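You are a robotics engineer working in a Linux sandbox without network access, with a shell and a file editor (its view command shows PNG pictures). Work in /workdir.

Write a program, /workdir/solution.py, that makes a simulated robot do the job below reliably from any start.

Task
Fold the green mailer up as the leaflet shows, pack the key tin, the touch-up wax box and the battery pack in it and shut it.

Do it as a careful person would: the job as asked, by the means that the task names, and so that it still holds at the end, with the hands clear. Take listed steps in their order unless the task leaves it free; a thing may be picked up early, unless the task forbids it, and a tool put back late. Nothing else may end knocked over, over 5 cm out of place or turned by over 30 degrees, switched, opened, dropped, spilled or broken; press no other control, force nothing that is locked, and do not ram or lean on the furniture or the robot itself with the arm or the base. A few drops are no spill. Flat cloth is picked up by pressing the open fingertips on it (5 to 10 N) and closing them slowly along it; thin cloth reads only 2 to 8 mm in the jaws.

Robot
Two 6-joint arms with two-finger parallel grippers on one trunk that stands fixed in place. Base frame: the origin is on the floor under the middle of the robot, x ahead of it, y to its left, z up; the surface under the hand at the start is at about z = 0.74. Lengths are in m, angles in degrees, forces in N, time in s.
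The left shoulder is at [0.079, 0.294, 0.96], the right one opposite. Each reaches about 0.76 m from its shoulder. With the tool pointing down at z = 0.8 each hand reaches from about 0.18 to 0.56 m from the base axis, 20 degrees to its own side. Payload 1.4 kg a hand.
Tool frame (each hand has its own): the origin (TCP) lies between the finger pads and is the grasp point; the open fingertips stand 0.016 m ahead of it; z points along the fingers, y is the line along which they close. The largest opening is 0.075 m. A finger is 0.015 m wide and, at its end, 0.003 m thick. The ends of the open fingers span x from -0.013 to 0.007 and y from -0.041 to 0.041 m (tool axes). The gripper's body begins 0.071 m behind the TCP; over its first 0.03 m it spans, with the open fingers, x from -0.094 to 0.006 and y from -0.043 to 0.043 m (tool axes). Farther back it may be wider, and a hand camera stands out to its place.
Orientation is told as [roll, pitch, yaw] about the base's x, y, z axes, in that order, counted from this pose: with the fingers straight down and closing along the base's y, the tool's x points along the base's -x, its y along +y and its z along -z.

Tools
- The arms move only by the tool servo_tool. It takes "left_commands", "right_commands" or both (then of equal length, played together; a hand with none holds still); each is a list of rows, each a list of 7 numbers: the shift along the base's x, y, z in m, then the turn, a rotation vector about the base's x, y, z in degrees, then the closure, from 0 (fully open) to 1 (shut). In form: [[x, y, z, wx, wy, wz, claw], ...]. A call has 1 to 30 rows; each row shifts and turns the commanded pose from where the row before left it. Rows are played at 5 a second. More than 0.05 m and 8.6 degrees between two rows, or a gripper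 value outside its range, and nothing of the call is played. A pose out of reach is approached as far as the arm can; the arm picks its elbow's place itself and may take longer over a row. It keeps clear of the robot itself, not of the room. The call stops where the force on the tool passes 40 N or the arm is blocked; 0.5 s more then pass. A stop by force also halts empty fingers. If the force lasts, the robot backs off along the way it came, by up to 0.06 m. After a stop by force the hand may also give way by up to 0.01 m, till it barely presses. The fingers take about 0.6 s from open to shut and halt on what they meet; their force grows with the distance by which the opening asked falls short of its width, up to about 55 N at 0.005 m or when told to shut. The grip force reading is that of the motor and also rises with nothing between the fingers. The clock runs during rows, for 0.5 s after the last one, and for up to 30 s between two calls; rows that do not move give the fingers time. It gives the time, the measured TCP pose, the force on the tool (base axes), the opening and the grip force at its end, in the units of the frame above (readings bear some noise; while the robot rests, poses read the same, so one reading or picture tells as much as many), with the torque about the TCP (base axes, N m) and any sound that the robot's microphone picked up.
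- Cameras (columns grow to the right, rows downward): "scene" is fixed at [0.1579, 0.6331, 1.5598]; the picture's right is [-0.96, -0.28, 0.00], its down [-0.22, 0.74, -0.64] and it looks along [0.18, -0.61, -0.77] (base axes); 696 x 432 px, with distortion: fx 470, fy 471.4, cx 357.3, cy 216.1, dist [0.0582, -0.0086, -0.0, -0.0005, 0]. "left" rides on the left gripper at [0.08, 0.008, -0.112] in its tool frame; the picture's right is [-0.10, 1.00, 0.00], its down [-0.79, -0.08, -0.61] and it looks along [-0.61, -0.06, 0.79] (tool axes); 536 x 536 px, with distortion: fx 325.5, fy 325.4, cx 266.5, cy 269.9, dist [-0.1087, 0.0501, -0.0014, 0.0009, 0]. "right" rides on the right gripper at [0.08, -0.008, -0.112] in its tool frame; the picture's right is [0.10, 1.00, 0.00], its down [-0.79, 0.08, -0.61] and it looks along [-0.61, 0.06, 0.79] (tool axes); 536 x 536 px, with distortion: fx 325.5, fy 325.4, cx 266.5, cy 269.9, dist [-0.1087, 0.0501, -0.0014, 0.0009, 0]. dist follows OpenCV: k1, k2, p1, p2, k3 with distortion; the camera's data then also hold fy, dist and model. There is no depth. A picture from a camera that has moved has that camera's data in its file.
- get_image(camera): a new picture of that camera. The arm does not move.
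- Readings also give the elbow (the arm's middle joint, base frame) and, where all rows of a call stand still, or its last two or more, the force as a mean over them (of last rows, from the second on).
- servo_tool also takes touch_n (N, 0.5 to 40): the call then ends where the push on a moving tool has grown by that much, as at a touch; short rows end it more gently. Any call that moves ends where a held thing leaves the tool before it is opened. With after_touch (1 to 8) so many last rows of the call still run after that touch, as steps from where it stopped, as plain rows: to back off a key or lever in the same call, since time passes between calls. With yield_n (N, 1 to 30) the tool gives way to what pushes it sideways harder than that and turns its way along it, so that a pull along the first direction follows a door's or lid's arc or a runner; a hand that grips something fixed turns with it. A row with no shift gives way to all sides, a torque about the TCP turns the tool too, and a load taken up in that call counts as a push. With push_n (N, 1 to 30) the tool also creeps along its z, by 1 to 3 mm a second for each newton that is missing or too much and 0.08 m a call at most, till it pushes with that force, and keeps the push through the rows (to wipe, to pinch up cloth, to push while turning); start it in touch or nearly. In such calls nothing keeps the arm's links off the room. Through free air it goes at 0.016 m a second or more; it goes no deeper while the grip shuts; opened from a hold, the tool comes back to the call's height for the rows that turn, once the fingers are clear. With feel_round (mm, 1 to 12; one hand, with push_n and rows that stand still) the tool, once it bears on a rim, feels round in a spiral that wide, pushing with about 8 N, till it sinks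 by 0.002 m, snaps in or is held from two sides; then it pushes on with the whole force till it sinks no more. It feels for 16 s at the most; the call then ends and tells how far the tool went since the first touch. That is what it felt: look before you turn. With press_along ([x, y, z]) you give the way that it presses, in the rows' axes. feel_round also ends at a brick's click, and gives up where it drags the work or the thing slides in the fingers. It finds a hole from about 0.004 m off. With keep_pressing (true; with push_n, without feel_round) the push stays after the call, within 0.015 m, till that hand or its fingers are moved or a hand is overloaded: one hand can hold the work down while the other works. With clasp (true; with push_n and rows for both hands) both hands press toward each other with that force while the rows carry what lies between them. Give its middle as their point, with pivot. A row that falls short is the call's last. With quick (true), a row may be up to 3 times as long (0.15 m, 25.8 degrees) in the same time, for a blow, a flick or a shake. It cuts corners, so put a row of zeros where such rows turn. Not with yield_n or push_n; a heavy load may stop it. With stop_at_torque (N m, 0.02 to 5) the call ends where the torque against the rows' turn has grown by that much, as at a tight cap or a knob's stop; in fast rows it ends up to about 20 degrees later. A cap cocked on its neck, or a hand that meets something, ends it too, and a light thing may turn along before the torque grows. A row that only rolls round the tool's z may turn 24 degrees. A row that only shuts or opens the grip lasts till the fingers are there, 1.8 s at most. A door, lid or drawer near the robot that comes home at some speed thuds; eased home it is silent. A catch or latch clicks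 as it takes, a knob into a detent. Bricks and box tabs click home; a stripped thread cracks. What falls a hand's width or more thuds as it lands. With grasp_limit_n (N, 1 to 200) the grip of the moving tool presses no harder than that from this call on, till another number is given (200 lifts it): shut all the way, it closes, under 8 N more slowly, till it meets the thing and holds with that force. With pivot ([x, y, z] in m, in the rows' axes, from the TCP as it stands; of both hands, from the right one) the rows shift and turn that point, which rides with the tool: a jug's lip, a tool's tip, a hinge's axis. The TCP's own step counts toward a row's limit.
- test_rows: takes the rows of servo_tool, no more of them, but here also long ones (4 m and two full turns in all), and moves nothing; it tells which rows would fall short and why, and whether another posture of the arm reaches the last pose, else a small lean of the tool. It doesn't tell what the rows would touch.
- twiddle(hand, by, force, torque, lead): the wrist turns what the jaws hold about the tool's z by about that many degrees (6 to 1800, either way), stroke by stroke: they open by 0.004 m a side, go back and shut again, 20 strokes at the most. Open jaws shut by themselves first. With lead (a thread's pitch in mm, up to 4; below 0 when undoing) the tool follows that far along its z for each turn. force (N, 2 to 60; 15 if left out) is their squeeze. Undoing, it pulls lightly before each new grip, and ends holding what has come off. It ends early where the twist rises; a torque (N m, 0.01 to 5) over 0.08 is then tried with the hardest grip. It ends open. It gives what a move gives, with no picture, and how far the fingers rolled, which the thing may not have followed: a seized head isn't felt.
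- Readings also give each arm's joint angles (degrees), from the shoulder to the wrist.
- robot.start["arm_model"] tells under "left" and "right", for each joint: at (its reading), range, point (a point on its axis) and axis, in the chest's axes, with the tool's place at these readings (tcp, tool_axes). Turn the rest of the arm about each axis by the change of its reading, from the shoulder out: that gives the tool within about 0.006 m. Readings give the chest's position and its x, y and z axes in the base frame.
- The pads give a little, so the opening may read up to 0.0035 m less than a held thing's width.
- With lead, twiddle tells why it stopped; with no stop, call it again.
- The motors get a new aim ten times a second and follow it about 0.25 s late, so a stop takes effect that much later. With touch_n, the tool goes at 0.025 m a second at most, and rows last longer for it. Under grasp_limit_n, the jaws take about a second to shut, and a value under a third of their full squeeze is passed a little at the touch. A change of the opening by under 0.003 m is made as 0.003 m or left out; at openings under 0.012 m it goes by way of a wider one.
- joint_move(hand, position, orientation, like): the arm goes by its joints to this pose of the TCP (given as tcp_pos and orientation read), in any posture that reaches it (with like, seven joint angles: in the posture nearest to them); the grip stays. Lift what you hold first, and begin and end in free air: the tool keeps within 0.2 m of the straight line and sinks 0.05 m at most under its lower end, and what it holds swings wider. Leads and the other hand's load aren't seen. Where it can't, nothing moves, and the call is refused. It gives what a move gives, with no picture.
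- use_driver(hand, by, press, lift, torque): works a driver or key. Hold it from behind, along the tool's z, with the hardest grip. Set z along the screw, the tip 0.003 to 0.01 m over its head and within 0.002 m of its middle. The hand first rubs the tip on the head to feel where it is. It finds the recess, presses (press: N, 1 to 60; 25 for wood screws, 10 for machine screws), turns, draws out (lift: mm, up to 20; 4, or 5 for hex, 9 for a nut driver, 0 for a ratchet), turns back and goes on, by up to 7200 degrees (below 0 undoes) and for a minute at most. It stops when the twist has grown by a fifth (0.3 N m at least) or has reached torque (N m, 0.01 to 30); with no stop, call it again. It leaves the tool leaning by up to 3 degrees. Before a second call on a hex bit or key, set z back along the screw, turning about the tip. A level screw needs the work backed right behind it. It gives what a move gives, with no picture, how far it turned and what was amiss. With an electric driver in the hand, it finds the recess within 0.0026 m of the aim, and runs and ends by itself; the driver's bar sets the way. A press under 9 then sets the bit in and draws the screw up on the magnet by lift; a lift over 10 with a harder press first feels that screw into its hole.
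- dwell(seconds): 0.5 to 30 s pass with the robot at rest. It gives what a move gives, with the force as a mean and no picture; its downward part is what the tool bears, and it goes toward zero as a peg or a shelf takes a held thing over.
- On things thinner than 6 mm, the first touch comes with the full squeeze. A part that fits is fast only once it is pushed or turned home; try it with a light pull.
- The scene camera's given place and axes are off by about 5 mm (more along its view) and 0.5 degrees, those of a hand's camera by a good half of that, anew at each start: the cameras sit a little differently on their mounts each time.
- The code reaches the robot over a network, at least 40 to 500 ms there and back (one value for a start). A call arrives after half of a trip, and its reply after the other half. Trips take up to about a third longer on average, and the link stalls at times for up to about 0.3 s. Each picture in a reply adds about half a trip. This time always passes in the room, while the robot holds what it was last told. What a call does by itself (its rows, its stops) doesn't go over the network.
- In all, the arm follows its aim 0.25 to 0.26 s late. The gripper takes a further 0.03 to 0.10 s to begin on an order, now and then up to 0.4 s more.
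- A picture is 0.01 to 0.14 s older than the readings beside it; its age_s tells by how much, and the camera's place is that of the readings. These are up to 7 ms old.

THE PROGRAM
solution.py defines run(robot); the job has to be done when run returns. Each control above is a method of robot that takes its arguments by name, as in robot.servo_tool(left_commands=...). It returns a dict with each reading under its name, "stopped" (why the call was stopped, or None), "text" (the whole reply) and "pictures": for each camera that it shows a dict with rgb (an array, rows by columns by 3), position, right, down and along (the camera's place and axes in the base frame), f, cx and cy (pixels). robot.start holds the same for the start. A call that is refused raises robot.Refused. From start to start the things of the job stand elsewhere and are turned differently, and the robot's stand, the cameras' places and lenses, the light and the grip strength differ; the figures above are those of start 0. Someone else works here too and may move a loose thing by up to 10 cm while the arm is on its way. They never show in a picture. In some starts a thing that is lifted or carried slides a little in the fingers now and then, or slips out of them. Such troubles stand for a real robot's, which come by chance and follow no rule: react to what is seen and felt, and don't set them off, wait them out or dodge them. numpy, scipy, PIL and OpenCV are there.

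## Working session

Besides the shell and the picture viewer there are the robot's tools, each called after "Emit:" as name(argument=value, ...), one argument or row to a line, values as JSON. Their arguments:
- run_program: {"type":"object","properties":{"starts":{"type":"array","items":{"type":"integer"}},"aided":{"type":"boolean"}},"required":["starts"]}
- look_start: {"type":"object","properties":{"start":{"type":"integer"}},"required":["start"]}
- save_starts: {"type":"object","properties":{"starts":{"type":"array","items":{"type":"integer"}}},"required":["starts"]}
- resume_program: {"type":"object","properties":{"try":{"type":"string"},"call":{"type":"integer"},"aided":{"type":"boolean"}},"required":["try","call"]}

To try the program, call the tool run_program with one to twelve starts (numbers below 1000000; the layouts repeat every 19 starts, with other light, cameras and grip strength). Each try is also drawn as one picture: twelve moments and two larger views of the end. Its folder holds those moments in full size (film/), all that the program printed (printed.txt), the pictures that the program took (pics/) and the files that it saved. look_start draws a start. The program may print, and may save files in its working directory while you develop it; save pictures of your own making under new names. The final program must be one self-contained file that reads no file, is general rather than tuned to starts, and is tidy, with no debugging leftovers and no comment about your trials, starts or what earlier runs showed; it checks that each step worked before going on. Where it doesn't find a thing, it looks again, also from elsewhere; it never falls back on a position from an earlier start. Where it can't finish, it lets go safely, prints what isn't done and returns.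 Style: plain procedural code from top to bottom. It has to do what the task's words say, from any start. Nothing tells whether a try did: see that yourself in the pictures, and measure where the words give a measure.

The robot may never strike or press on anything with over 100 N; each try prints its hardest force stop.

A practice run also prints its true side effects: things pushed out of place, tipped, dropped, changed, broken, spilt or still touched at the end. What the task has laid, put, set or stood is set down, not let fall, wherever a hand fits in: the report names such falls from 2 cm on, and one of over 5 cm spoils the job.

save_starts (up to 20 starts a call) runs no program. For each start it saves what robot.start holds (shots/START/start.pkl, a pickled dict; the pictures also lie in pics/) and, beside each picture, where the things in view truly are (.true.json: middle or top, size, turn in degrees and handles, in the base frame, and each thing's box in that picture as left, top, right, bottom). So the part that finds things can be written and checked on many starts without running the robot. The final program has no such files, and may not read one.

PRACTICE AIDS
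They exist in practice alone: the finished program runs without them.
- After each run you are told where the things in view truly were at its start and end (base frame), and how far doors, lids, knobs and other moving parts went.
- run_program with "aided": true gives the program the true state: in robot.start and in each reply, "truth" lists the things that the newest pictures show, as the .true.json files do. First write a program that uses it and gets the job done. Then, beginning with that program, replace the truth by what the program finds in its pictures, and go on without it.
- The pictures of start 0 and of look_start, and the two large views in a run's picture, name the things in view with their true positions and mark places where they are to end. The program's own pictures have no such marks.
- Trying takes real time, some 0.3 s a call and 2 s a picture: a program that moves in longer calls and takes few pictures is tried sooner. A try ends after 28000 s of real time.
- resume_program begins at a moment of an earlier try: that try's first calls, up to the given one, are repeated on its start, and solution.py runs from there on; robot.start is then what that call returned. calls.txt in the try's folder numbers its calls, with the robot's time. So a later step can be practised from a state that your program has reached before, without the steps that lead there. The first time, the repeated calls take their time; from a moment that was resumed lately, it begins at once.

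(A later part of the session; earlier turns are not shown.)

```bash
cd /workdir; sed -n 1010,1510p solution.py
```

```text
    """A point for the left hand, as it is for the left hand or mirrored for the right one."""
    return vec(x, y * SIDE[h], z)


def slide(h, points, R, tip=TIP, step=30.0):
    glide(h, [at(point, R, tip) for point in points], step)


def hover(h, point, R):
    """Brings the shut fingers over a point of the mailer. Gives the tool axes, leaned as far as the arm needs."""
    R = mailer_frame()[1].T @ leaned(h, at(point, R))[1]
    swing(h, at(point + vec(-30, 0, 95), R), 0)
    return R


def press(h, point, R, force):
    point = vec(*point[:2], CARD + 3)
    glide(h, [at(point + vec(-14, 0, 37), R), at(point + 9 * UP, R)]
          + [pushing(h, point, R, -UP * force * k) for k in (0, 0.15, 0.4, 0.7, 1)], 20)
    if tip_place(h)[2] > 22:
        raise Trouble("the %s hand could not press the mailer down" % h)
    may_have_moved(3, 1)


def hold(h, point, R, force=22.0):
    """Presses the mailer onto the table with the shut fingers."""
    R = hover(h, point, R)
    confirm(h)
    press(h, point, R, force)
    return R


def ease_off(h, *shifts):
    """Takes the push off the tool and moves it on by these shifts in the mailer's frame."""
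    p, R = true_pose(h)
    glide(h, [(p, R)] + [(p + mailer_frame()[1] @ shift, R) for shift in shifts], 20)


def back_out(h, distance=90.0):
    p, R = true_pose(h)
    glide(h, [(p + 2 * UP, R), (p + 10 * UP - distance * R[:, 2], R)], 25)


def slide_blank(goal):
    """Slides the flat blank to the goal under the fingers of both hands, which lean the way that they go."""
    start, force = S.x[PLACE].copy(), 10
    points = {h: spot(h, np.clip(365 - (start[0] + goal[0]) / 2, -40, 95), 80, CARD + 3) for h in HANDS}
    ways = {h: unit(np.diff(placed(points[h][None], np.array([start, goal])), axis=0)[0, 0]) for h in HANDS}
    axes = {h: hold(h, points[h], turn(9 * np.cross(UP, ways[h] @ rz(start[2]))) @ upright(h, 0, 4), force) for h in HANDS}

    def pose(h, ahead=0):
        return pushing(h, points[h] + ahead, axes[h], force * (0.55 * ways[h] @ mailer_frame()[1] - UP))

    poses = {h: [] for h in HANDS}
    for k in np.linspace(0, 1, 9)[1:]:
        S.x[PLACE] = start + (goal - start) * k
        for h in HANDS:
            poses[h].append(pose(h))
    if play({h: line(h, poses[h], 60) for h in HANDS}):
        play({h: line(h, [pose(h, np.clip(points[h] - tip_place(h), -20, 20) * [1, 1, 0])], 5) for h in HANDS})
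    left, right = (tip_place(h) - points[h] for h in HANDS)
    S.x[PLACE] += *(mailer_frame()[1] @ (left + right) / 2)[:2], (right - left)[0] / 160 / RAD
    move({h: line(h, [true_pose(h), (true_pose(h)[0] + 70 * UP, true_pose(h)[1])]) for h in HANDS})
    may_have_moved(15, 5)


def pry(h, edge, out, length, R, finger, top, preload=25.0, gap=46.0):
    """Presses one pad against the edge of a flat panel and carries the edge up by friction, which leaves the
    panel standing open a little."""
    tip = pad(finger, gap)
    swing(h, at(edge + 8 * out + 60 * UP, R, tip), gap)
    slide(h, [edge + 8 * out + 14 * UP], R, tip)
    may_have_moved(1.5, 0.5)
    confirm(h)
    slide(h, [edge + 5 * out + 5 * UP, edge + 5 * out - 4 * UP], R, tip, 5)
    slide(h, [edge + out * (5 - (preload + 5) * k / 6) + UP * (k / 2 - 4) for k in range(1, 7)], R, tip)
    path = [edge - out * preload + UP * z for z in np.arange(-0.3, 3.5, 0.7)]
    path += [edge + out * (length * (np.cos(a * RAD) - 1) - preload) + UP * length * np.sin(a * RAD)
             for a in np.linspace(6, top, 13)]
    slide(h, path, R, tip)
    ease_off(h, 0.6 * length * out - 0.1 * length * UP, 0.6 * length * out + 30 * UP)
    may_have_moved(5, 2)


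def raise_handle(h):
    """Bends up the inner wall of one side, while the other hand holds the blank next to it."""
    swing(h, far_pose(h))
    hold(OTHER[h], spot(h, 16, 118, 0), sided(h, ry(-5) @ rx(40) @ DOWN), 15)
    pry(h, spot(h, 0, 229.6, 0), spot(h, 0, 1, 0), 65, sided(h, rx(-16) @ DOWN), SIDE[h], 65)
    expect(h + " top", 2, 2)
    expect(h + " inner", 31, 4)
    back_out(OTHER[h])


def take_handle(h):
    """Stands the inner wall upright between the jaws and grips it."""
    R, outer = sided(h, rx(-25) @ DOWN), pad(SIDE[h], OPENING)
    end = on_panel(h + " inner", spot(h, 0, 229.6, 0))
    start = spot(h, 22, abs(end[1]) + 12, 0)
    swing(h, at(start + 80 * UP, R, outer), OPENING)
    confirm(h)
    slide(h, [start + 8 * UP], R, outer)
    glide(h, [(*at(spot(h, 22, y, z), R, pad(SIDE[h], gap)), gap) for y, z, gap in ((202, 9, 50), (178, 15, 10))], 8)
    set_gap(h, 0, grasp_limit_n=200)
    if S.reply[h + "_finger_gap"] < 0.001:
        raise Trouble("the side wall is not held")


def tilted(point, tilt, pivot=-122.0):
    """A point of the blank, when the blank is tilted up about a line across it."""
    return vec(pivot, 0, 0) + ry(-tilt) @ (point - vec(pivot, 0, 0))


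def handle_pose(h, tilt, slope=65):
    """The hand's pose on the handle, for a tilt of the blank and a slope of the handle."""
    R = sided(h, rx(slope - 90) @ DOWN)
    return at(tilted(spot(h, 22, 166.5, 3) - 16 * R[:, 2], tilt), ry(-tilt) @ R)


def move_by_handle(h, goal, tilt):
    """Slides the mailer to the goal by the gripped wall and tilts its far end up on the way."""
    start, poses = S.x[PLACE].copy(), []
    for k in np.linspace(0.1, 1, 10):
        S.x[PLACE] = start + (goal - start) * k
        poses.append(handle_pose(h, tilt * k ** 0.6))
    glide(h, poses, 12)


def drop_handle(h, tilt):
    p, R = handle_pose(h, tilt, 45)
    glide(h, [(p, R), (p, R, 20), (p - 15 * R[:, 2], R, 40), (p - 80 * R[:, 2], R)], 12)
    expect(h + " top", 2, 2)
    expect(h + " inner", 32, 3)


def lid_axes(h, point, slope):
    """Tool axes with which the flat side of the shut fingers lies under the lid."""
    spin = max(min(slope - 90, 0), -np.interp(point[2], (55, 115), (5, 65)))
    yaw, aside = np.interp(abs(point[1]), (90, 180), (5, 22)), np.interp(slope, (90, 122, 145), (75, 58, 34))
    return sided(h, rz(yaw) @ rx(-aside) @ DOWN @ rz(spin))


def lid_pose(h, point, slope):
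    return at(point, lid_axes(h, point, slope))


def polar(h, hinge, slope, radius, y):
    """A point at this slope and distance from a hinge across the blank."""
    return spot(h, hinge + radius * np.cos(slope * RAD), y, HALF_CARD + radius * np.sin(slope * RAD))


def across(h, back, aside):
    """Tool axes with the jaws closing along the mailer's x, leaning toward the robot and to the hand's side."""
    return sided(h, ry(-back) @ rx(-aside) @ rz(-90) @ DOWN)


def prop_lid(h, goal):
    """Brings the blank to the goal and leaves it tilted, with its lid on the other hand's fingers."""
    o = OTHER[h]
    take_handle(h)
    move_by_handle(h, goal, 39)
    if S.reply[h + "_finger_gap"] < 0.001:
        raise Trouble("the side wall is not held")
    swing(o, lid_pose(o, spot(o, 140, 182, 100), 90), 0)
    glide(o, [lid_pose(o, spot(o, x, y, z), 28) for x, y, z in ((142, 175, 72), (148, 68, 72), (135, 68, 115), (128, 68, 140))], 15)
    drop_handle(h, 32)
    S.x[PLACE] += -20, 0, -6 * SIDE[h]
    expect("base", 25, 2.5)
    may_have_moved(12, 4)


def crease_front(h):
    """Holds the front wall down while the other hand lifts all the rest."""
    o = OTHER[h]
    point = spot(h, -84, 30, 0)
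    R = hover(h, point, across(h, 14, 12))
    confirm(h)
    expect("base", 0, 0)
    S.x[0] += 8
    press(h, point, R, 22)
    glide(o, [lid_pose(o, polar(o, -59, a, 235, 68), a + 10) for a in range(36, 85, 6)], 15)
    glide(o, [lid_pose(o, polar(o, -59, a, 235, 68), a + 10) for a in range(78, 29, -6)], 20)
    back_out(h, 80)


def crease_moment(angle, rest=0.0):
    """What the crease of the front or back wall takes to be bent to an angle from where it rests, in N mm.
    Far over, the ears bear on the side walls and add to it."""
    return 10.5 * np.clip(angle - rest, 0, 20 + 0.38 * (angle - 20)) + np.interp(angle, (138, 150), (0, 250))


def press_base(h):
    """Presses the tilted base flat, which bends the back wall up over the other hand's fingers."""
    point = spot(h, -16, 45, 0)
    press(h, point, hover(h, point, across(h, 24, 20)), 22)
    may_have_moved(10, 3)
    expect("back", 52, 6)
    expect("front", 36, 4)
    expect("lid", 6, 4)
    expect(OTHER[h] + " wing", 10, 6)


def slope_of(h, hinge, tip=TIP):
    x, _, z = tip_place(h, tip)
    return np.arctan2(z - 7, x - hinge) / RAD


def sweep_lid(h, first, most, last):
    """Pushes the lid over the base from behind, and lets it come back. Far over, the fingers slide down
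    to the back wall, which spares the lid's crease."""
    def pose(a, moment):
        radius = np.interp(a, (60, 105, 122, 138), (135, 120, 90, 52))
        point = polar(h, 59, a + np.interp(a, (118, 138), (3, -6)), radius, 60)
        way = ry(-a) @ vec(-np.interp(a, (110, 125, 139, 147), (0, 0.6, 0.6, 0.3)), 0, 1)
        return pushing(h, point, lid_axes(h, point, a), way * moment / radius)

    done = push(h, [pose(a, crease_moment(a, first - 10)) for a in np.arange(most, first, -4)[::-1]], 14)
    if done and most > 140 and slope_of(h, 59) < most - 2:
        push(h, [pose(most, crease_moment(most) + 250)], 4)
    glide(h, [pose(a, 0.6 * crease_moment(a, 0.62 * (most - 20))) for a in np.arange(last, most, 7)[::-1]], 20)


def press_handle(h):
    R = sided(h, rx(-25) @ DOWN)
    glide(h, [pushing(h, spot(h, 22, 166.5, 3) - 16 * R[:, 2], R, -UP * force) for force in (0, 8, 16, 24)], 12)


def start_back(h, goal):
    """Bends the back wall half way up, and leaves the other hand's fingers behind the lid."""
    prop_lid(h, goal + [8, 6 * SIDE[h], 2 * SIDE[h]])
    crease_front(h)
    press_base(h)
    sweep_lid(OTHER[h], angle("back"), 102, 42)
    expect("back", 51, 6)
    expect("lid", 2, 3)
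    back_out(h, 80)
    may_have_moved(3, 1)
    confirm(h)


def fold_back(h, goal, most):
    """Sweeps the lid far over the base with the other hand, so that the back wall springs back to upright."""
    o = OTHER[h]
    if angle("back") < 30:
        start_back(h, goal)
    else:
        if not near(goal, 35, 12):
            take_handle(h)
            move_by_handle(h, goal, 0)
            drop_handle(h, 0)
            survey()
        behind = max(angle("back") - 20, 27)
        swing(o, lid_pose(o, polar(o, 59, behind, 135, 195), 90), 0)
        glide(o, [lid_pose(o, polar(o, 59, behind, 135, 60), behind)], 18)
    take_handle(h)
    press_handle(h)
    sweep_lid(o, min(angle("back"), 60), most, 66)
    expect("back", 80, 5)
    expect("lid", 4, 6)
    expect(o + " wing", 3, 4)
    for side in HANDS:
        expect(side + " back ear", -12, 5)
    glide(o, [lid_pose(o, polar(o, 59, 62, 135, 195), 90)], 18)
    swing(o, far_pose(o))
    drop_handle(h, 0)
    may_have_moved(8, 3)


def fold_front(h, force):
    """Sweeps the front wall far over the base, so that it springs back to upright."""
    o, start, R, tip = OTHER[h], angle("front"), across(h, 20, 33), pad(-SIDE[h], 30)

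    def pose(a, moment, away=0.0):
        radius = 44
        point = polar(h, -59, 180 - a, radius, 42) if a > 70 else polar(h, -59, 180 - a, 63, 52) + 19 * R[:, 2]
        normal = vec(np.sin(a * RAD), 0, np.cos(a * RAD))
        return pushing(h, point - normal * HALF_CARD - vec(away, 0, 0), R, normal * moment / radius, tip)

    hold(o, spot(o, 25, 55, 0), across(o, 16, 30), 25)
    p, axes = pose(start, 0, 14)
    swing(h, (p + 60 * UP, axes), 30)
    confirm(h)
    if push(h, [pose(start, 0, 14)] + [pose(a, crease_moment(a, start)) for a in np.linspace(start, 153, 21)], 12):
        push(h, [pose(158, force * 44)], 4)
    expect("front", 80, 5)
    may_have_bent(4, "back")
    for side in HANDS:
        expect(side + " front ear", -20, 5)
    p, axes = pose(72, 0, 6)
    glide(h, [pose(a, 0.6 * crease_moment(a, 90)) for a in np.linspace(145, 80, 8)] + [(p, axes), (p + 60 * UP, axes)], 14)
    may_have_moved(8, 3)
    back_out(o)


def front_grip(h, above=0.0):
    return at(on_panel("front", spot(h, -101 - above, 42, 0)), across(h, np.clip(90 - angle("front"), 5, 22), 25))


def shift_box(goal):
    """Slides the box to the goal by its standing front wall."""
    h = "left" if ease("left", front_grip("left")) > min(ease("right", front_grip("right")), 12) else "right"
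    swing(OTHER[h], far_pose(OTHER[h]))
    swing(h, front_grip(h, 75), 40)
    confirm(h)
    glide(h, [front_grip(h, 45), front_grip(h)], 20)
    set_gap(h, 0, grasp_limit_n=40)
    start, poses = S.x[PLACE].copy(), []
    for k in np.linspace(0, 1, 6):
        S.x[PLACE] = start + (goal - start) * k
        poses.append(front_grip(h))
    glide(h, poses, 12)
    let_go(h, 36, 70)
    may_have_moved(6, 2)


def upright(h, back=25.0, aside=0.0):
    """Tool axes with the jaws closing along the mailer's y, leaning away from the lid and to the hand's side."""
    return sided(h, rx(-aside) @ ry(-back) @ DOWN)


def is_locked(h):
    return angle(h + " outer") > 80


def fold_ears(h, most, enough):
    """Sweeps the two ears of one side far in, so that they spring back to about square. The finger's height
    keeps a loose wall short of upright meanwhile, or the ear would dig into the card below it."""
    loose = not is_locked(OTHER[h])
    for wall, s, back, aside in (("front", -1, 10, 36), ("back", 1, 20 if loose else 26, 51)):
        ear = "%s %s ear" % (h, wall)
        if angle(ear) >= enough:
            continue

        def pose(e, force, slope, radius=45.0, away=0.0):
            angles = {ear: e, wall: slope}
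            point, behind = (on_panel(ear, spot(h, s * 89, 95.1 + radius, -d - away), angles) for d in (7, 8))
            R = across(h, back, np.interp(e, (60, 115), (aside, 33)))
            return pushing(h, vec(*point[:2], max(point[2], 29)), R, (point - behind) * force)

        start, slope = min(angle(ear), 25), angle(wall)
        p, axes = pose(start, 0, slope, 75, 19 + 7 * s)
        swing(h, (p + 50 * UP, axes), 0)
        confirm(h)
        glide(h, [pose(start, 0, slope, 75, 19 + 7 * s), pose(start, 0, slope, 46, 18 + 5 * s)], 14)
        glide(h, [pose(e, np.interp(e - start, (0, 25), (0, 4)), np.interp(e, (20, 80), (87, 80)) if loose else slope)
                  for e in np.linspace(start, most, 15)], 12)
        expect(ear, 75, 6)
        if loose:
            expect(wall, 73 - 5 * s, 6)
        p, axes = pose(62, 0, 84, 44, 6)
        glide(h, [pose(e, np.interp(e, (80, most), (0, 3)), 86) for e in np.linspace(most - 12, 72, 6)]
              + [(p, axes), (p + spot(h, -15, 20, 70), axes)], 14)
        may_have_moved(3, 1)


def press_ear(h, wall):
    """Grips an ear and presses it down, which stands its wall upright."""
    s, ear = 1 if wall == "back" else -1, "%s %s ear" % (h, wall)

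    def pose(slope, force, e=86, back=0.0):
        R, angles = upright(h, 29 + s * (slope - 70) / 2, 4), {wall: slope, ear: e}
        return pushing(h, on_panel(ear, spot(h, s * 88, 139, 0), angles) - back * R[:, 2], R, -UP * force)

    start = angle(wall)
    glide(h, [(*pose(start, 0, 78, 55), 36), pose(start, 0, 78, 25), pose(start, 0, 80)], 20)
    set_gap(h, 0, grasp_limit_n=30)
    glide(h, [pose(a, force) for a, force in zip(np.linspace(start, 92, 5), (0, 3, 6, 9, 11))], 8)


def let_go(h, gap=36.0, distance=50.0):
    p, R = true_pose(h)
    glide(h, [(p, R), (p, R, gap), (p, R), (p + distance * UP, R)], 25)


def roll_pose(h, y, z, roll, gap, inward=0.0, up=0.0):
    R = upright(h, np.interp(y, (100, 180), (42, 24)), roll)
    return (*pushing(h, spot(h, 24, y, z), R, spot(h, 0, -inward, up), pad(-SIDE[h], gap)), gap)


def raise_side(h):
    """Raises a side wall from under its outer crease and turns its inner half loosely over the ears."""
    swing(h, roll_pose(h, 245, 75, 45, 0)[:2], 0)
    confirm(h)
    glide(h, [roll_pose(h, y, z, 45, 0) for y, z in ((243, 12), (190, 9), (178, 11))], 14)
    glide(h, [roll_pose(h, *row) for row in (
        (170, 30, 45, 0, 1, 1), (157, 51, 42, 0, 1, 1), (143, 67, 40, 20, 1, 1),
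        (112, 86, 40, 60), (85, 98, 40, 75), (61, 99, 39, 75), (55, 84, 31, 62), (53, 66, 16, 54), (53, 58, 8, 50))], 8)


def squeeze(h, force):
    """Changes the force of a grip. The gripper leaves small changes out, so it may have to open a little first."""
    set_gap(h, 0, grasp_limit_n=force)
    if (S.reply[h + "_grasp_force"] > 22) != (force > 22):
        set_gap(h, S.reply[h + "_finger_gap"] * 1000 + 4)
        set_gap(h, 0, grasp_limit_n=force)


def lock_side(h):
    """Pinches the two halves of a side wall together and presses their ridge down with the gripper's palm,
    till the tabs click into their slots."""
    def palm(force):
        return push(h, [pushing(h, spot(h, -39, 95.5, 66), upright(h, 46), -UP * force, PALM)], 6)

    S.clicks = 0
    glide(h, [roll_pose(h, *row) for row in ((55, 48, 0, 46), (62, 38, 0, 39), (74, 31, 0, 28), (82, 28, 0, 22))], 5)
    for forces in ((0, 14, 24, 31, 37), (31, 37, 43), (31, 37, 43), (37, 43, 49)):
        squeeze(h, 200)
        if S.reply[h + "_finger_gap"] < 0.0065:
            raise Trouble("the side wall has not come round its ears")
        squeeze(h, 7)
        for force in forces:
            if (S.clicks and force > 24) or not palm(force):
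                break
        if S.clicks:
            break
        palm(24)
    for name in ("outer", "top", "inner", "front ear", "back ear"):
        expect(h + " " + name, 90, 0.5)
    expect("front", 88.5, 1.2)
    expect("back", 89.5, 1.2)
    may_have_moved(4, 2)


def side_grip(h, force=0.0, above=0.0):
    return pushing(h, spot(h, 5, 95, 26 + above), upright(h, 28), -UP * force)


def hold_side(h):
    """Grips a locked side wall and presses it down."""
    swing(h, side_grip(h, above=80), 40)
    confirm(h)
    glide(h, [side_grip(h, above=55), side_grip(h)], 20)
    set_gap(h, 0, grasp_limit_n=40)
    glide(h, [side_grip(h, force) for force in (6, 14)], 10)


def roll_side(h):
    """Rolls a side wall over its ears and locks it. For the first side the other hand stands the end walls
    upright by their other ears; for the second the first side does."""
    o = OTHER[h]
    first = not is_locked(o)
    if first:
        hold(o, spot(o, 0, 40, 0), upright(o, 25, 5))
    else:
        hold_side(o)
    raise_side(h)
    if first:
        back_out(o, 100)
        press_ear(o, "front")
        let_go(o)
        press_ear(o, "back")
    lock_side(h)
    let_go(o, 36, 70)
    let_go(h, 36, 70)


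# ---------------------------------------------------------------- moving and packing the things

GRIP_HEIGHT = 6.5
PACKING_LEANS = (27, 18, 35)
ALL_LEANS = PACKING_LEANS + (8, 45, -4, -16, -26)


def list_things():
    """Each thing with its size, its colour, and its place across the box with the hand's roll there."""
    return [SimpleNamespace(name=name, size=size, ways_to_lie=[size], colour=colour, slot=slot, roll=roll, place=None)
            for name, size, colour, slot, roll in (("key tin", (70, 42, 16), "red", 45, 8),
                                                   ("touch-up wax box", (85, 32, 16), "red", -44, -8),
                                                   ("battery pack", (52, 30, 18), "yellow", -1, 0))]


def footprint(size, places):
    return placed(block(*(np.linspace(-0.5, 0.5, 4) * length for length in size[:2]), (0,)), np.atleast_2d(places))


def grip_pose(place, size, lean):
    R = rz(place[2]) @ ry(-lean) @ DOWN
    return vec(*place[:2], TABLE + max(GRIP_HEIGHT, size[2] - 14)) - R @ TIP, R


def room_for(h, place, size, lean):
    p, R = grip_pose(place, size, lean)
    return min(ease(h, (p, R)), ease(h, (p + 80 * UP, R)), clearances(h, [(p, R, OPENING)])[0] - 8)


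def best_grip(h, place, size, leans):
    """The room that the best grip on a thing leaves the hand, with that grip's way round and lean."""
    grips = [(room_for(h, place + [0, 0, half_turn], size, lean), half_turn, lean) for half_turn in (0, 180) for lean in leans]
    return max(grips, key=lambda grip: min(grip[0], 9) + grip[0] / 50 - abs(grip[2] - 27) / 10)


def hand_for(thing):
    return "left" if thing.place[1] > np.clip(S.x[1], -20, 20) else "right"


def look_closely(h, thing):
    """Corrects a thing's place from the hand over it. Tells how far it lay from where it was taken to be."""
    before = thing.place
    if not spot_thing(take(h), thing, before, 130, 0.45):
        raise Trouble("the %s is not where it was" % thing.name)
    thing.place[2] = before[2] + (thing.place[2] - before[2] + 90) % 180 - 90
```

```bash
cd /workdir; sed -n 1510,2004p solution.py
```

```text
    thing.place[2] = before[2] + (thing.place[2] - before[2] + 90) % 180 - 90
    return np.linalg.norm(thing.place - before)


def pull_closer(h, thing):
    """Draws a thing that can't be gripped where it lies toward an easier place, under the shut fingers."""
    way = vec(S.x[0] + 120, S.x[1] + 260 * SIDE[h], 0) - vec(*thing.place[:2], 0)
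    way = unit(way + [-1, 0, 0]) * 65
    R = rz(np.arctan2(thing.place[1] - 300 * SIDE[h], thing.place[0] - 60) / RAD) @ ry(-10) @ DOWN
    top = lambda: vec(*thing.place[:2], TABLE + thing.size[2] + 1)
    R = leaned(h, (top() - R @ TIP, R))[1]
    swing(h, (top() - R @ [0, 0, 120], R), OPENING)
    look_closely(h, thing)
    origin, axes = mailer_frame()
    glide(h, [(top() + 15 * UP - R @ [0, 0, 35], R, 0)] + [
        pushing(h, in_mailer_frame(top() + k * way), axes.T @ R, (pull * unit(way) - force * UP) @ axes)
        for k, pull, force in ((0, 0, 0), (0, 0, 5), (0, 0, 10), (0.1, 3, 10), (1, 3, 10))], 10)
    back_out(h)
    thing.place = thing.place + 0.8 * way
    set_gap(h, OPENING)
    look_closely(h, thing)


def pick(h, thing, leans):
    """Takes a thing across its width and lifts it clear of the others. Gives the hand's lean."""
    for _ in range(6):
        room, half_turn, lean = best_grip(h, thing.place, thing.size, leans)
        if room < 3:
            pull_closer(h, thing)
            continue
        thing.place[2] += half_turn
        p, R = grip_pose(thing.place, thing.size, lean)
        swing(h, (p + 80 * UP, R), OPENING)
        if look_closely(h, thing) < 12:
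            break
    else:
        raise Trouble("the %s can't be gripped where it lies" % thing.name)
    p, R = grip_pose(thing.place, thing.size, lean)
    glide(h, [(p + 30 * UP, R, min(thing.size[1] + 30, OPENING)), (p, R)], 15)
    set_gap(h, 0, grasp_limit_n=25)
    S.carried = thing
    carry(h, line(h, [(p + 40 * UP, R)], 15))
    return lean


def carry(h, rows):
    """Moves with a thing in the jaws, and checks that it is still there."""
    thing, done = S.carried, play({h: rows})
    if abs(S.reply[h + "_finger_gap"] * 1000 + 1 - thing.size[1]) > 5:
        length, width, height = thing.ways_to_lie[0]
        thing.ways_to_lie[1:] = (length, height, width), (width, height, length)
        thing.place[:2], S.carried = true_pose(h)[0][:2], None
        raise Trouble("the %s is not held" % thing.name)
    if not done:
        raise Trouble("the hand was stopped with the %s" % thing.name)


def release(h):
    set_gap(h, S.carried.size[1] + 6)
    S.carried = None


def in_the_way(size, places, route, margin=0):
    """Which places of a thing the blank touches on its route, or the hands at their work on it."""
    points = footprint(vec(*size) + 2 * margin, places)
    hit = np.zeros(points.shape[:2], bool)
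    for start, end in zip(route, route[1:]):
        for place in np.linspace(start, end, 8):
            x, y, _ = np.moveaxis((points - [*place[:2], 0]) @ rz(place[2]), -1, 0)
            lid = end is not route[-1] or np.array_equal(place, start)
            hit |= (np.abs(y) < np.interp(x, (-137, -136, -76, -75, 75, 76, 235, 236, 305, 306),
                                          (-1, 164, 164, 244, 244, 164, 156, 100, 100, -1))) & (lid | (x < 165))
    for place, width in zip(route[1:], (38, 48)):
        x, y, _ = np.moveaxis(points - [*place[:2], 0], -1, 0)
        hit |= (np.abs(x - 12) < width) & (np.abs(y) < 305)
    return hit.any(1)


def free_place(h, thing, lean, route):
    """The nearest place on the table at which a thing is out of the way and easy to take again."""
    places = block(np.arange(260, 591 - thing.size[0] / 2, 8.0), route[-1][1] + SIDE[h] * np.arange(180, 400, 8.0), (0,))
    margin = table_margin(footprint(thing.size, places)).min(1)
    cost = np.linalg.norm(places[:, :2] - thing.place[:2], axis=1) + 6 * np.maximum(35 - margin, 0)
    cost += 2000 * in_the_way(thing.size, places, route, 6)
    for other in S.things:
        if other is not thing:
            apart = np.abs(footprint(other.size, other.place)[0, :, None, :2] - places[:, :2]) - vec(*thing.size[:2]) / 2
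            cost += 40 * np.maximum(-(apart - [14, 30]).max(2).min(0), 0)
    for i in np.argsort(cost):
        if margin[i] > 12 and min(room_for(h, places[i], thing.size, a) for a in (lean, 27)) > 6:
            return places[i]
    raise Trouble("there is no room for the %s" % thing.name)


def set_aside(thing, route):
    h = hand_for(thing)
    lean = pick(h, thing, ALL_LEANS)
    place = free_place(h, thing, lean, route)
    p, R = grip_pose(place, thing.size, lean)
    carry(h, arc(h, [(p + 40 * UP, R)]))
    carry(h, line(h, [(p + z * UP, R) for z in (25, 12, 6, 2, -2)]))
    release(h)
    thing.place = place
    glide(h, [(p + 25 * UP, R), (p + 80 * UP, R, OPENING)], 20)
    look_closely(h, thing)


def is_packed(thing):
    return thing.place is not None and (np.abs(in_mailer_frame(vec(*thing.place[:2], TABLE))) < [50, 80, 1]).all()


def floor_shown(shot, thing):
    """How much of the box's green floor shows where the thing should lie. The front wall hides its near half."""
    top = block(np.linspace(0.15, 0.4, 5), np.linspace(-0.3, 0.3, 5), (1,)) * thing.size + CARD * UP
    green, cover = shown_at([shot], [shot.green], placed(top, thing.place[None]))
    return green.sum() / max(cover.sum(), 1)


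def pack(thing):
    h = hand_for(thing)
    swing(OTHER[h], far_pose(OTHER[h]))
    if best_grip(h, thing.place, thing.size, PACKING_LEANS)[0] < 5:
        set_aside(thing, [S.x[PLACE]])
    lean = pick(h, thing, PACKING_LEANS)
    R = rx(thing.roll) @ ry(-max(lean, 26)) @ DOWN
    point = vec(4, thing.slot, CARD + max(GRIP_HEIGHT, thing.size[2] - 14) + thing.size[1] / 2 * abs(np.sin(thing.roll * RAD)))
    p, axes = true_pose(h)
    out = max(265 - abs(in_mailer_frame(p)[1]), 0)
    carry(h, line(h, [(p + mailer_frame()[1] @ spot(h, 0, out, 0), axes)]))
    carry(h, arc(h, [at(spot(h, -15, 250, 55), R)]))
    carry(h, line(h, [at(spot(h, -20, 170, 98), R)]))
    confirm(h)
    carry(h, line(h, [at(vec(-20, thing.slot, 98), R)]))
    look(h)
    carry(h, line(h, [at(point + vec(-8, 0, 62), R), at(point + 12 * UP, R)], 20))
    carry(h, line(h, [at(point - 2 * UP, R)], 5))
    release(h)
    slide(h, [point + 25 * UP, vec(-20, thing.slot * 0.8, 95)], R, step=25)
    origin, axes = mailer_frame()
    thing.place = vec(*(origin + axes @ point)[:2], S.x[2])
    set_gap(h, OPENING)
    shot = take(h)
    slide(h, [spot(h, -25, 200, 115)], R)
    if floor_shown(shot, thing) > 0.7:
        find_things([thing])


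# ---------------------------------------------------------------- shutting

def sideways(h, away=0.0):
    """Tool axes for the jaws to go round the standing lid from the side. Farther off, the tool turns a little
    to spare the wrist."""
    return sided(h, rz(2 + away / 9)) @ across(h, 0, 65 - away / 12)


def lid_grip(h, away=0.0):
    return at(on_panel("lid", spot(h, 176, 68, 0)) - away * sideways(h)[:, 2], sideways(h, away))


def hold_lid(h):
    """Pinches the lid across the flat wing."""
    swing(h, lid_grip(h, 100), 40)
    confirm(h)
    glide(h, [lid_grip(h, 85), lid_grip(h)], 20)
    set_gap(h, 0, grasp_limit_n=200)
    may_have_moved(4, 1.5)


def release_lid(h):
    p, R = true_pose(h)
    glide(h, [(p, R), (p, R, 40), (p - 70 * R[:, 2], R)], 20)


def bend(h, panel, hinge, out, length, reach, most):
    """Pushes a wing or the flap forward round its crease with one finger. Past square, the other finger
    closes in behind the lid."""
    R, start = sideways(h), np.clip(angle(panel) - 20, 0, 72)

    def pose(a, away=0.0, share=1.0):
        angles, gap = {panel: a}, 58 if a < 98 else reach * np.sin(a * RAD) + 8
        point, behind = (on_panel(panel, hinge + reach * out - d * UP, angles)
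                         for d in (away + 2 + 3 * np.cos(a * RAD / 2) ** 2, 99))
        force = unit(point - behind) * share * crease_moment(a) * length / 190 / reach
        return (*pushing(h, point, R, force, pad(-SIDE[h], gap)), gap)

    p, axes, _ = pose(start, 19, 0)
    swing(h, (p - 70 * axes[:, 2], mailer_frame()[1] @ sideways(h, 110)), 58)
    confirm(h)
    glide(h, [pose(start, 19, 0)], 20)
    glide(h, [pose(a) for a in np.arange(most, start, -9)[::-1]], 12)
    if most < 120:
        glide(h, [pose(a, 3, 0) for a in (80, 65, 50, 35)], 15)


def fold_flap(h, most):
    """Folds the flap only so far that its spring will press it against the front wall, which keeps the lid shut."""
    hold_lid(OTHER[h])
    bend(h, "flap", spot(h, 236.3, 20, 0), vec(1, 0, 0), 165, 42, most)
    expect("flap", 58, 8)
    back_out(h, 80)
    release_lid(OTHER[h])


def fold_wing(h):
    """Pinches a wing flat against the lid, so that it will spring back to a little past square."""
    hinge, out = spot(h, 166, 87.2, 0), spot(h, 0, 1, 0)
    bend(h, h + " wing", hinge, out, 105, 36, 135)
    glide(h, [(*at(on_panel("lid", hinge - 26 * out + (gap / 2 - 6) * UP), sideways(h)), gap) for gap in (38, 30, 22, 14)], 12)
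    set_gap(h, 0, grasp_limit_n=200)
    expect(h + " wing", 100, 5)
    may_have_moved(4, 1.5)


def release_wing(h):
    """Opens the jaws round the lid and the wing, which springs back, and draws the hand off."""
    p, R = true_pose(h)
    forward = mailer_frame()[1] @ vec(-1, 0, 0)
    glide(h, [(p, R)] + [(p + forward * (gap / 2 - 6), R, gap) for gap in (14, 34, 54, 72)]
          + [(p + mailer_frame()[1] @ spot(h, -30, 110, 20), R)], 20)


def fold_wings():
    """One hand holds the lid while the other folds its wing, and then by that wing's pinch."""
    h = "right" if angle("right wing") > angle("left wing") + 20 else "left"
    hold_lid(OTHER[h])
    fold_wing(h)
    release_lid(OTHER[h])
    fold_wing(OTHER[h])
    for h in HANDS:
        release_wing(h)
    may_have_moved(6, 3)


def lid_force(point, moment, toward_hinge=0.0):
    """The force at a point of the lid that turns it down with this moment."""
    lever = (point - on_panel("lid", vec(122.1, 0, 0))) * [1, 0, 1]
    return ry(-90) @ unit(lever) * moment / np.linalg.norm(lever) - unit(lever) * toward_hinge


def ridge_pose(h, slope, flap, toward_hinge, away=0.0):
    """The hand's pose astride the flap's crease, with one fingertip on the lid and one on the flap. A push
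    toward the lid's hinge keeps the fingers from sliding off. On a steep lid the jaws stand askew, which spares the wrist."""
    angles = {"lid": slope, "flap": flap}
    ridge, behind, before = (on_panel(name, vec(236.3 + d, 0, -HALF_CARD), angles) for name, d in (("lid", 0), ("lid", -49), ("flap", 37)))
    span = behind - before
    back = np.arctan2(span[2], span[0]) / RAD
    z = across(h, max(back, np.interp(slope, (0, 20), (-12, -26))), np.interp(slope, (35, 60), (54, 45)))[:, 2]
    span[1] = -span @ z / z[1]
    gap, y = min(np.linalg.norm(span), OPENING), SIDE[h] * unit(span)
    middle = ridge + (behind - ridge) * gap / np.linalg.norm(span) - unit(span) * gap / 2
    force = lid_force(middle, 0.92 * crease_moment(slope, S.lid_rest), toward_hinge)
    pose = pushing(h, middle + away * ry(-back) @ UP, np.c_[np.cross(y, z), y, z], force, vec(6, 0, 16))
    return (*pose, gap - 2 * (gap < 70))


def follow_lid(h):
    """Pushes the lid on with the finger that lies on it, while the other one rises over the front wall."""
    def pose(slope, back, gap, moment):
        point = on_panel("lid", vec(187, 0, -HALF_CARD), {"lid": slope})
        return (*pushing(h, point, across(h, back, 45), lid_force(point, moment), vec(6, SIDE[h] * gap / 2, 16)), gap)

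    for row in ((70, 12, 56, 400), (78, 2, 64, 520), (85, -4, 75, 640)):
        push(h, [pose(*row)], 5)
    ease_off(h, 10 * UP, 70 * UP)


def behind_box(h, x, y):
    return at(spot(h, x, y, 55), sided(h, rz(2) @ rx(-66) @ DOWN), vec(6, 0, 16))


def tuck_flap():
    """Squeezes the flap toward the lid, and lowers the two till the flap's end is behind the front wall.
    With a lid that already leans far forward this would push the box away, so the other hand then backs it."""
    h = "left" if S.x[2] > 0 else "right"
    o, S.lid_rest = OTHER[h], np.clip(angle("lid"), 0, 48)
    backed = S.lid_rest > 18

    def lower(*stages):
        for slope, flap, force in stages:
            paths = {h: line(h, [ridge_pose(h, max(slope, S.lid_rest), flap, force)], 5)}
            if backed:
                paths[o] = line(o, [behind_box(o, 63 - 1.6 * force, 15)], 6)
            move(paths)

    if backed:
        swing(o, behind_box(o, 82, 140), 0)
        glide(o, [behind_box(o, 82, 15), behind_box(o, 62, 15)], 20)
    else:
        swing(o, rest_pose(o, 85), OPENING)
    p, R, _ = ridge_pose(h, S.lid_rest, 60, 0, 32)
    swing(h, (p - 60 * R[:, 2], ry(-8) @ R), OPENING)
    confirm(h)
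    glide(h, [ridge_pose(h, S.lid_rest, 60, 0, away) for away in (32, 10)], 15)
    lower((4, 62, 2.7), (9, 70, 4), (13, 80, 5.8), (16, 90, 7.5), (19, 102, 9.6), (22, 112, 10.3), (33, 112, 6.6), (43, 112, 4.2))
    expect("lid", max(45, S.lid_rest), 8)
    expect("flap", 108, 10)
    if not backed:
        may_have_moved(8, 3)
        confirm(o)
        if angle("flap") < 103:
            raise Trouble("the flap is not bent far enough")
    lower((52, 112, 2.9), (60, 112, 1.9), (68, 112, 1.7))
    follow_lid(h)
    expect("lid", 86, 8)
    expect("flap", 92, 5)
    may_have_moved(10, 3)
    if backed:
        ease_off(o, vec(15, 0, 0), spot(o, 15, 60, 60))


def press_lid(h):
    def pose(slope, moment):
        point = on_panel("lid", vec(212, 0, -5), {"lid": slope})
        return pushing(h, point, across(h, 8, 25), lid_force(point, moment))

    start = min(angle("lid"), 88)
    p, R = pose(start, 0)
    swing(OTHER[h], far_pose(OTHER[h]))
    swing(h, (p + 50 * UP, R), 0)
    confirm(h)
    glide(h, [(p + 8 * UP, R)], 20)
    push(h, [pose(slope, 950) for slope in np.linspace(start, 91, 4)] + [pose(91, 1400)], 5)
    S.pressed_home = tip_place(h)[2] < 66
    ease_off(h, 10 * UP, 70 * UP)
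    expect("lid", 90, 2)
    expect("flap", 90, 2)
    may_have_moved(4, 2)


# ---------------------------------------------------------------- the job

def withdraw():
    """Sets down what is carried, and takes both hands off the mailer."""
    for h in HANDS:
        S.aim[h] = read_pose(S.reply, h)
        p, R = S.aim[h]
        if S.carried and S.gap[h] == 0 and S.reply[h + "_finger_gap"] > 0.01:
            play({h: steps((p, R, 0), (vec(*p[:2], TABLE + 20), R, 0), 10)}, touch_n=8)
            release(h)
            p, R = S.aim[h]
        if p[2] < TABLE + 200:
            gap = max(S.gap[h], S.reply[h + "_finger_gap"] * 1000 + 18)
            away = 50 * UP - 50 * R[:, 2] if R[2, 2] < -0.6 else -90 * R[:, 2]
            play({h: [(p, R, gap)] * 3 + steps((p, R, gap), (p + away, R, gap), 20)})
    S.carried = None


def attempt(aim, step):
    """Does a step, and takes the hands off if it runs into trouble. Tells whether it ran through."""
    try:
        step()
        return True
    except (Trouble, S.robot.Refused) as trouble:
        print("%s: %s" % (aim, trouble))
        withdraw()
        may_have_moved(8, 3)
        return False


def achieve(aim, is_done, step, check, tries=3):
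    """Does a step and checks it, till its aim is reached. The step is told how often it has been tried."""
    for count in range(tries):
        if not is_done():
            attempt(aim, lambda: step(count))
            if not attempt(aim, check):
                check()
    if not is_done():
        raise Trouble(aim)


def make_room(goal):
    """Sets aside the things that lie in the way, and squares the blank up on the table."""
    squared = vec(np.clip(S.x[0], 310, goal[0]), goal[1], 0)

    def route():
        return S.x[PLACE], S.x[PLACE] if near(squared, 26, 10) else squared, goal

    def blocking():
        return [thing for thing in S.things if in_the_way(thing.size, thing.place, route())]

    def step(count):
        if not blocking():
            slide_blank(squared)
            survey()
        for thing in blocking():
            set_aside(thing, route())

    def check():
        find_things(S.things)
        track(S.views[:1], 0.45)

    achieve("making room for the blank", lambda: near(squared, 26, 10) and not blocking(), step, check, 9)


def square_box(goal, shift=16, yaw=6):
    achieve("squaring the box up", lambda: near(goal, shift, yaw), lambda count: shift_box(goal), survey)


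def fold_walls(goal):
    def bend_up(h):
        achieve("bending the %s side's end up" % h, lambda: angle(h + " inner") > 18, lambda count: raise_handle(h),
                lambda: survey(h + " inner"), 4)

    def raise_back(count):
        bend_up("left")
        fold_back("left", goal, 159 + min(2 * count, 4))

    bend_up("right")
    achieve("raising the back wall", lambda: angle("back") > 64, raise_back, lambda: survey("back", "front", "left inner"), 4)
    for force in (29, 34, 38):
        if angle("front") < 78:
            attempt("raising the front wall", lambda: fold_front("left", force))
            survey("front")
    achieve("raising the front wall", lambda: angle("front") > 68, lambda count: fold_front("left", 34), lambda: survey("front"), 2)


def turn_ears_in(h, goal, most, enough):
    square_box(goal)
    hold(OTHER[h], spot(h, 0, -40, 0), upright(OTHER[h], 27, 10))
    fold_ears(h, most, enough)
    back_out(OTHER[h])


def check_side(h):
    """Looks at a side wall after a try to lock it. One that has sprung open may have any shape."""
    survey(h + " outer")
    if not is_locked(h):
        for name, value, spread in (("top", 25, 10), ("inner", 65, 15), ("front ear", 72, 10), ("back ear", 72, 10)):
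            expect(h + " " + name, value, spread)
        may_have_bent(0 if is_locked(OTHER[h]) else 9, "front", "back")
        survey(h + " outer")


def fold_sides(goal):
    ears = {h: (h + " front ear", h + " back ear") for h in HANDS}
    for h in ("right", "left"):
        achieve("folding the %s ears in" % h, lambda: min(map(angle, ears[h])) >= 60,
                lambda count: turn_ears_in(h, goal, 142 + 4 * count, 60), lambda: survey(*ears[h]))
    for h in ("right", "left"):
        def roll(count):
            """Once the end walls are upright, the side wall jams under an ear that stands out."""
            most, enough = (158, 78) if is_locked(OTHER[h]) else (146, 60)
            if angle(h + " outer") < 25 and min(map(angle, ears[h])) < enough:
                turn_ears_in(h, goal, most, enough)
                survey(*ears[h])
            square_box(goal)
            roll_side(h)

        achieve("locking the %s side" % h, lambda: is_locked(h), roll, lambda: check_side(h))


def pack_things():
    for thing in S.things:
        achieve("packing the " + thing.name, lambda: is_packed(thing), lambda count: pack(thing),
                lambda: is_packed(thing) or find_things([thing]), 4)
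    survey()


def shut_box():
    def squared(step):
        def do(count):
            if angle("lid") < 18:
                square_box(vec(378, 8, 0), 15, 5)
            step(count)
        return do

    wings = "left wing", "right wing"
    achieve("folding the flap", lambda: angle("flap") > 45, squared(lambda count: fold_flap("left", 96 + 6 * count)),
            lambda: survey("flap"))
    achieve("folding the wings", lambda: min(map(angle, wings)) > 84, squared(lambda count: fold_wings()), lambda: survey(*wings))
    achieve("tucking the flap in", lambda: angle("lid") > 62, squared(lambda count: tuck_flap()), lambda: survey("lid", "flap"), 4)
    achieve("pressing the lid shut", lambda: S.pressed_home and angle("lid") > 76, lambda count: press_lid("left"),
            lambda: survey("lid"), 5)


def run(robot):
    begin(robot)
    S.things = list_things()
    try:
        first_shots = [make_shot(robot.start, name) for name in robot.start["pictures"]]
        find_mailer(vec(370, 0, 0), vec(230, 260, 180))
        for h in HANDS:
            learn_arm(h)
        find_things(S.things)
        find_table(S.views + first_shots)
        goal = vec(np.clip(max(min(S.x[0] - 15, 405), S.table.near + 142), 390, 420), np.clip(S.x[1], 20, 50), 0)
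        make_room(goal)
        fold_walls(goal)
        fold_sides(goal)
        pack_things()
        shut_box()
        print("The mailer is folded, packed and shut.")
    except (Trouble, robot.Refused) as trouble:
        print("Not done: %s, and what comes after it." % trouble)
        withdraw()
```

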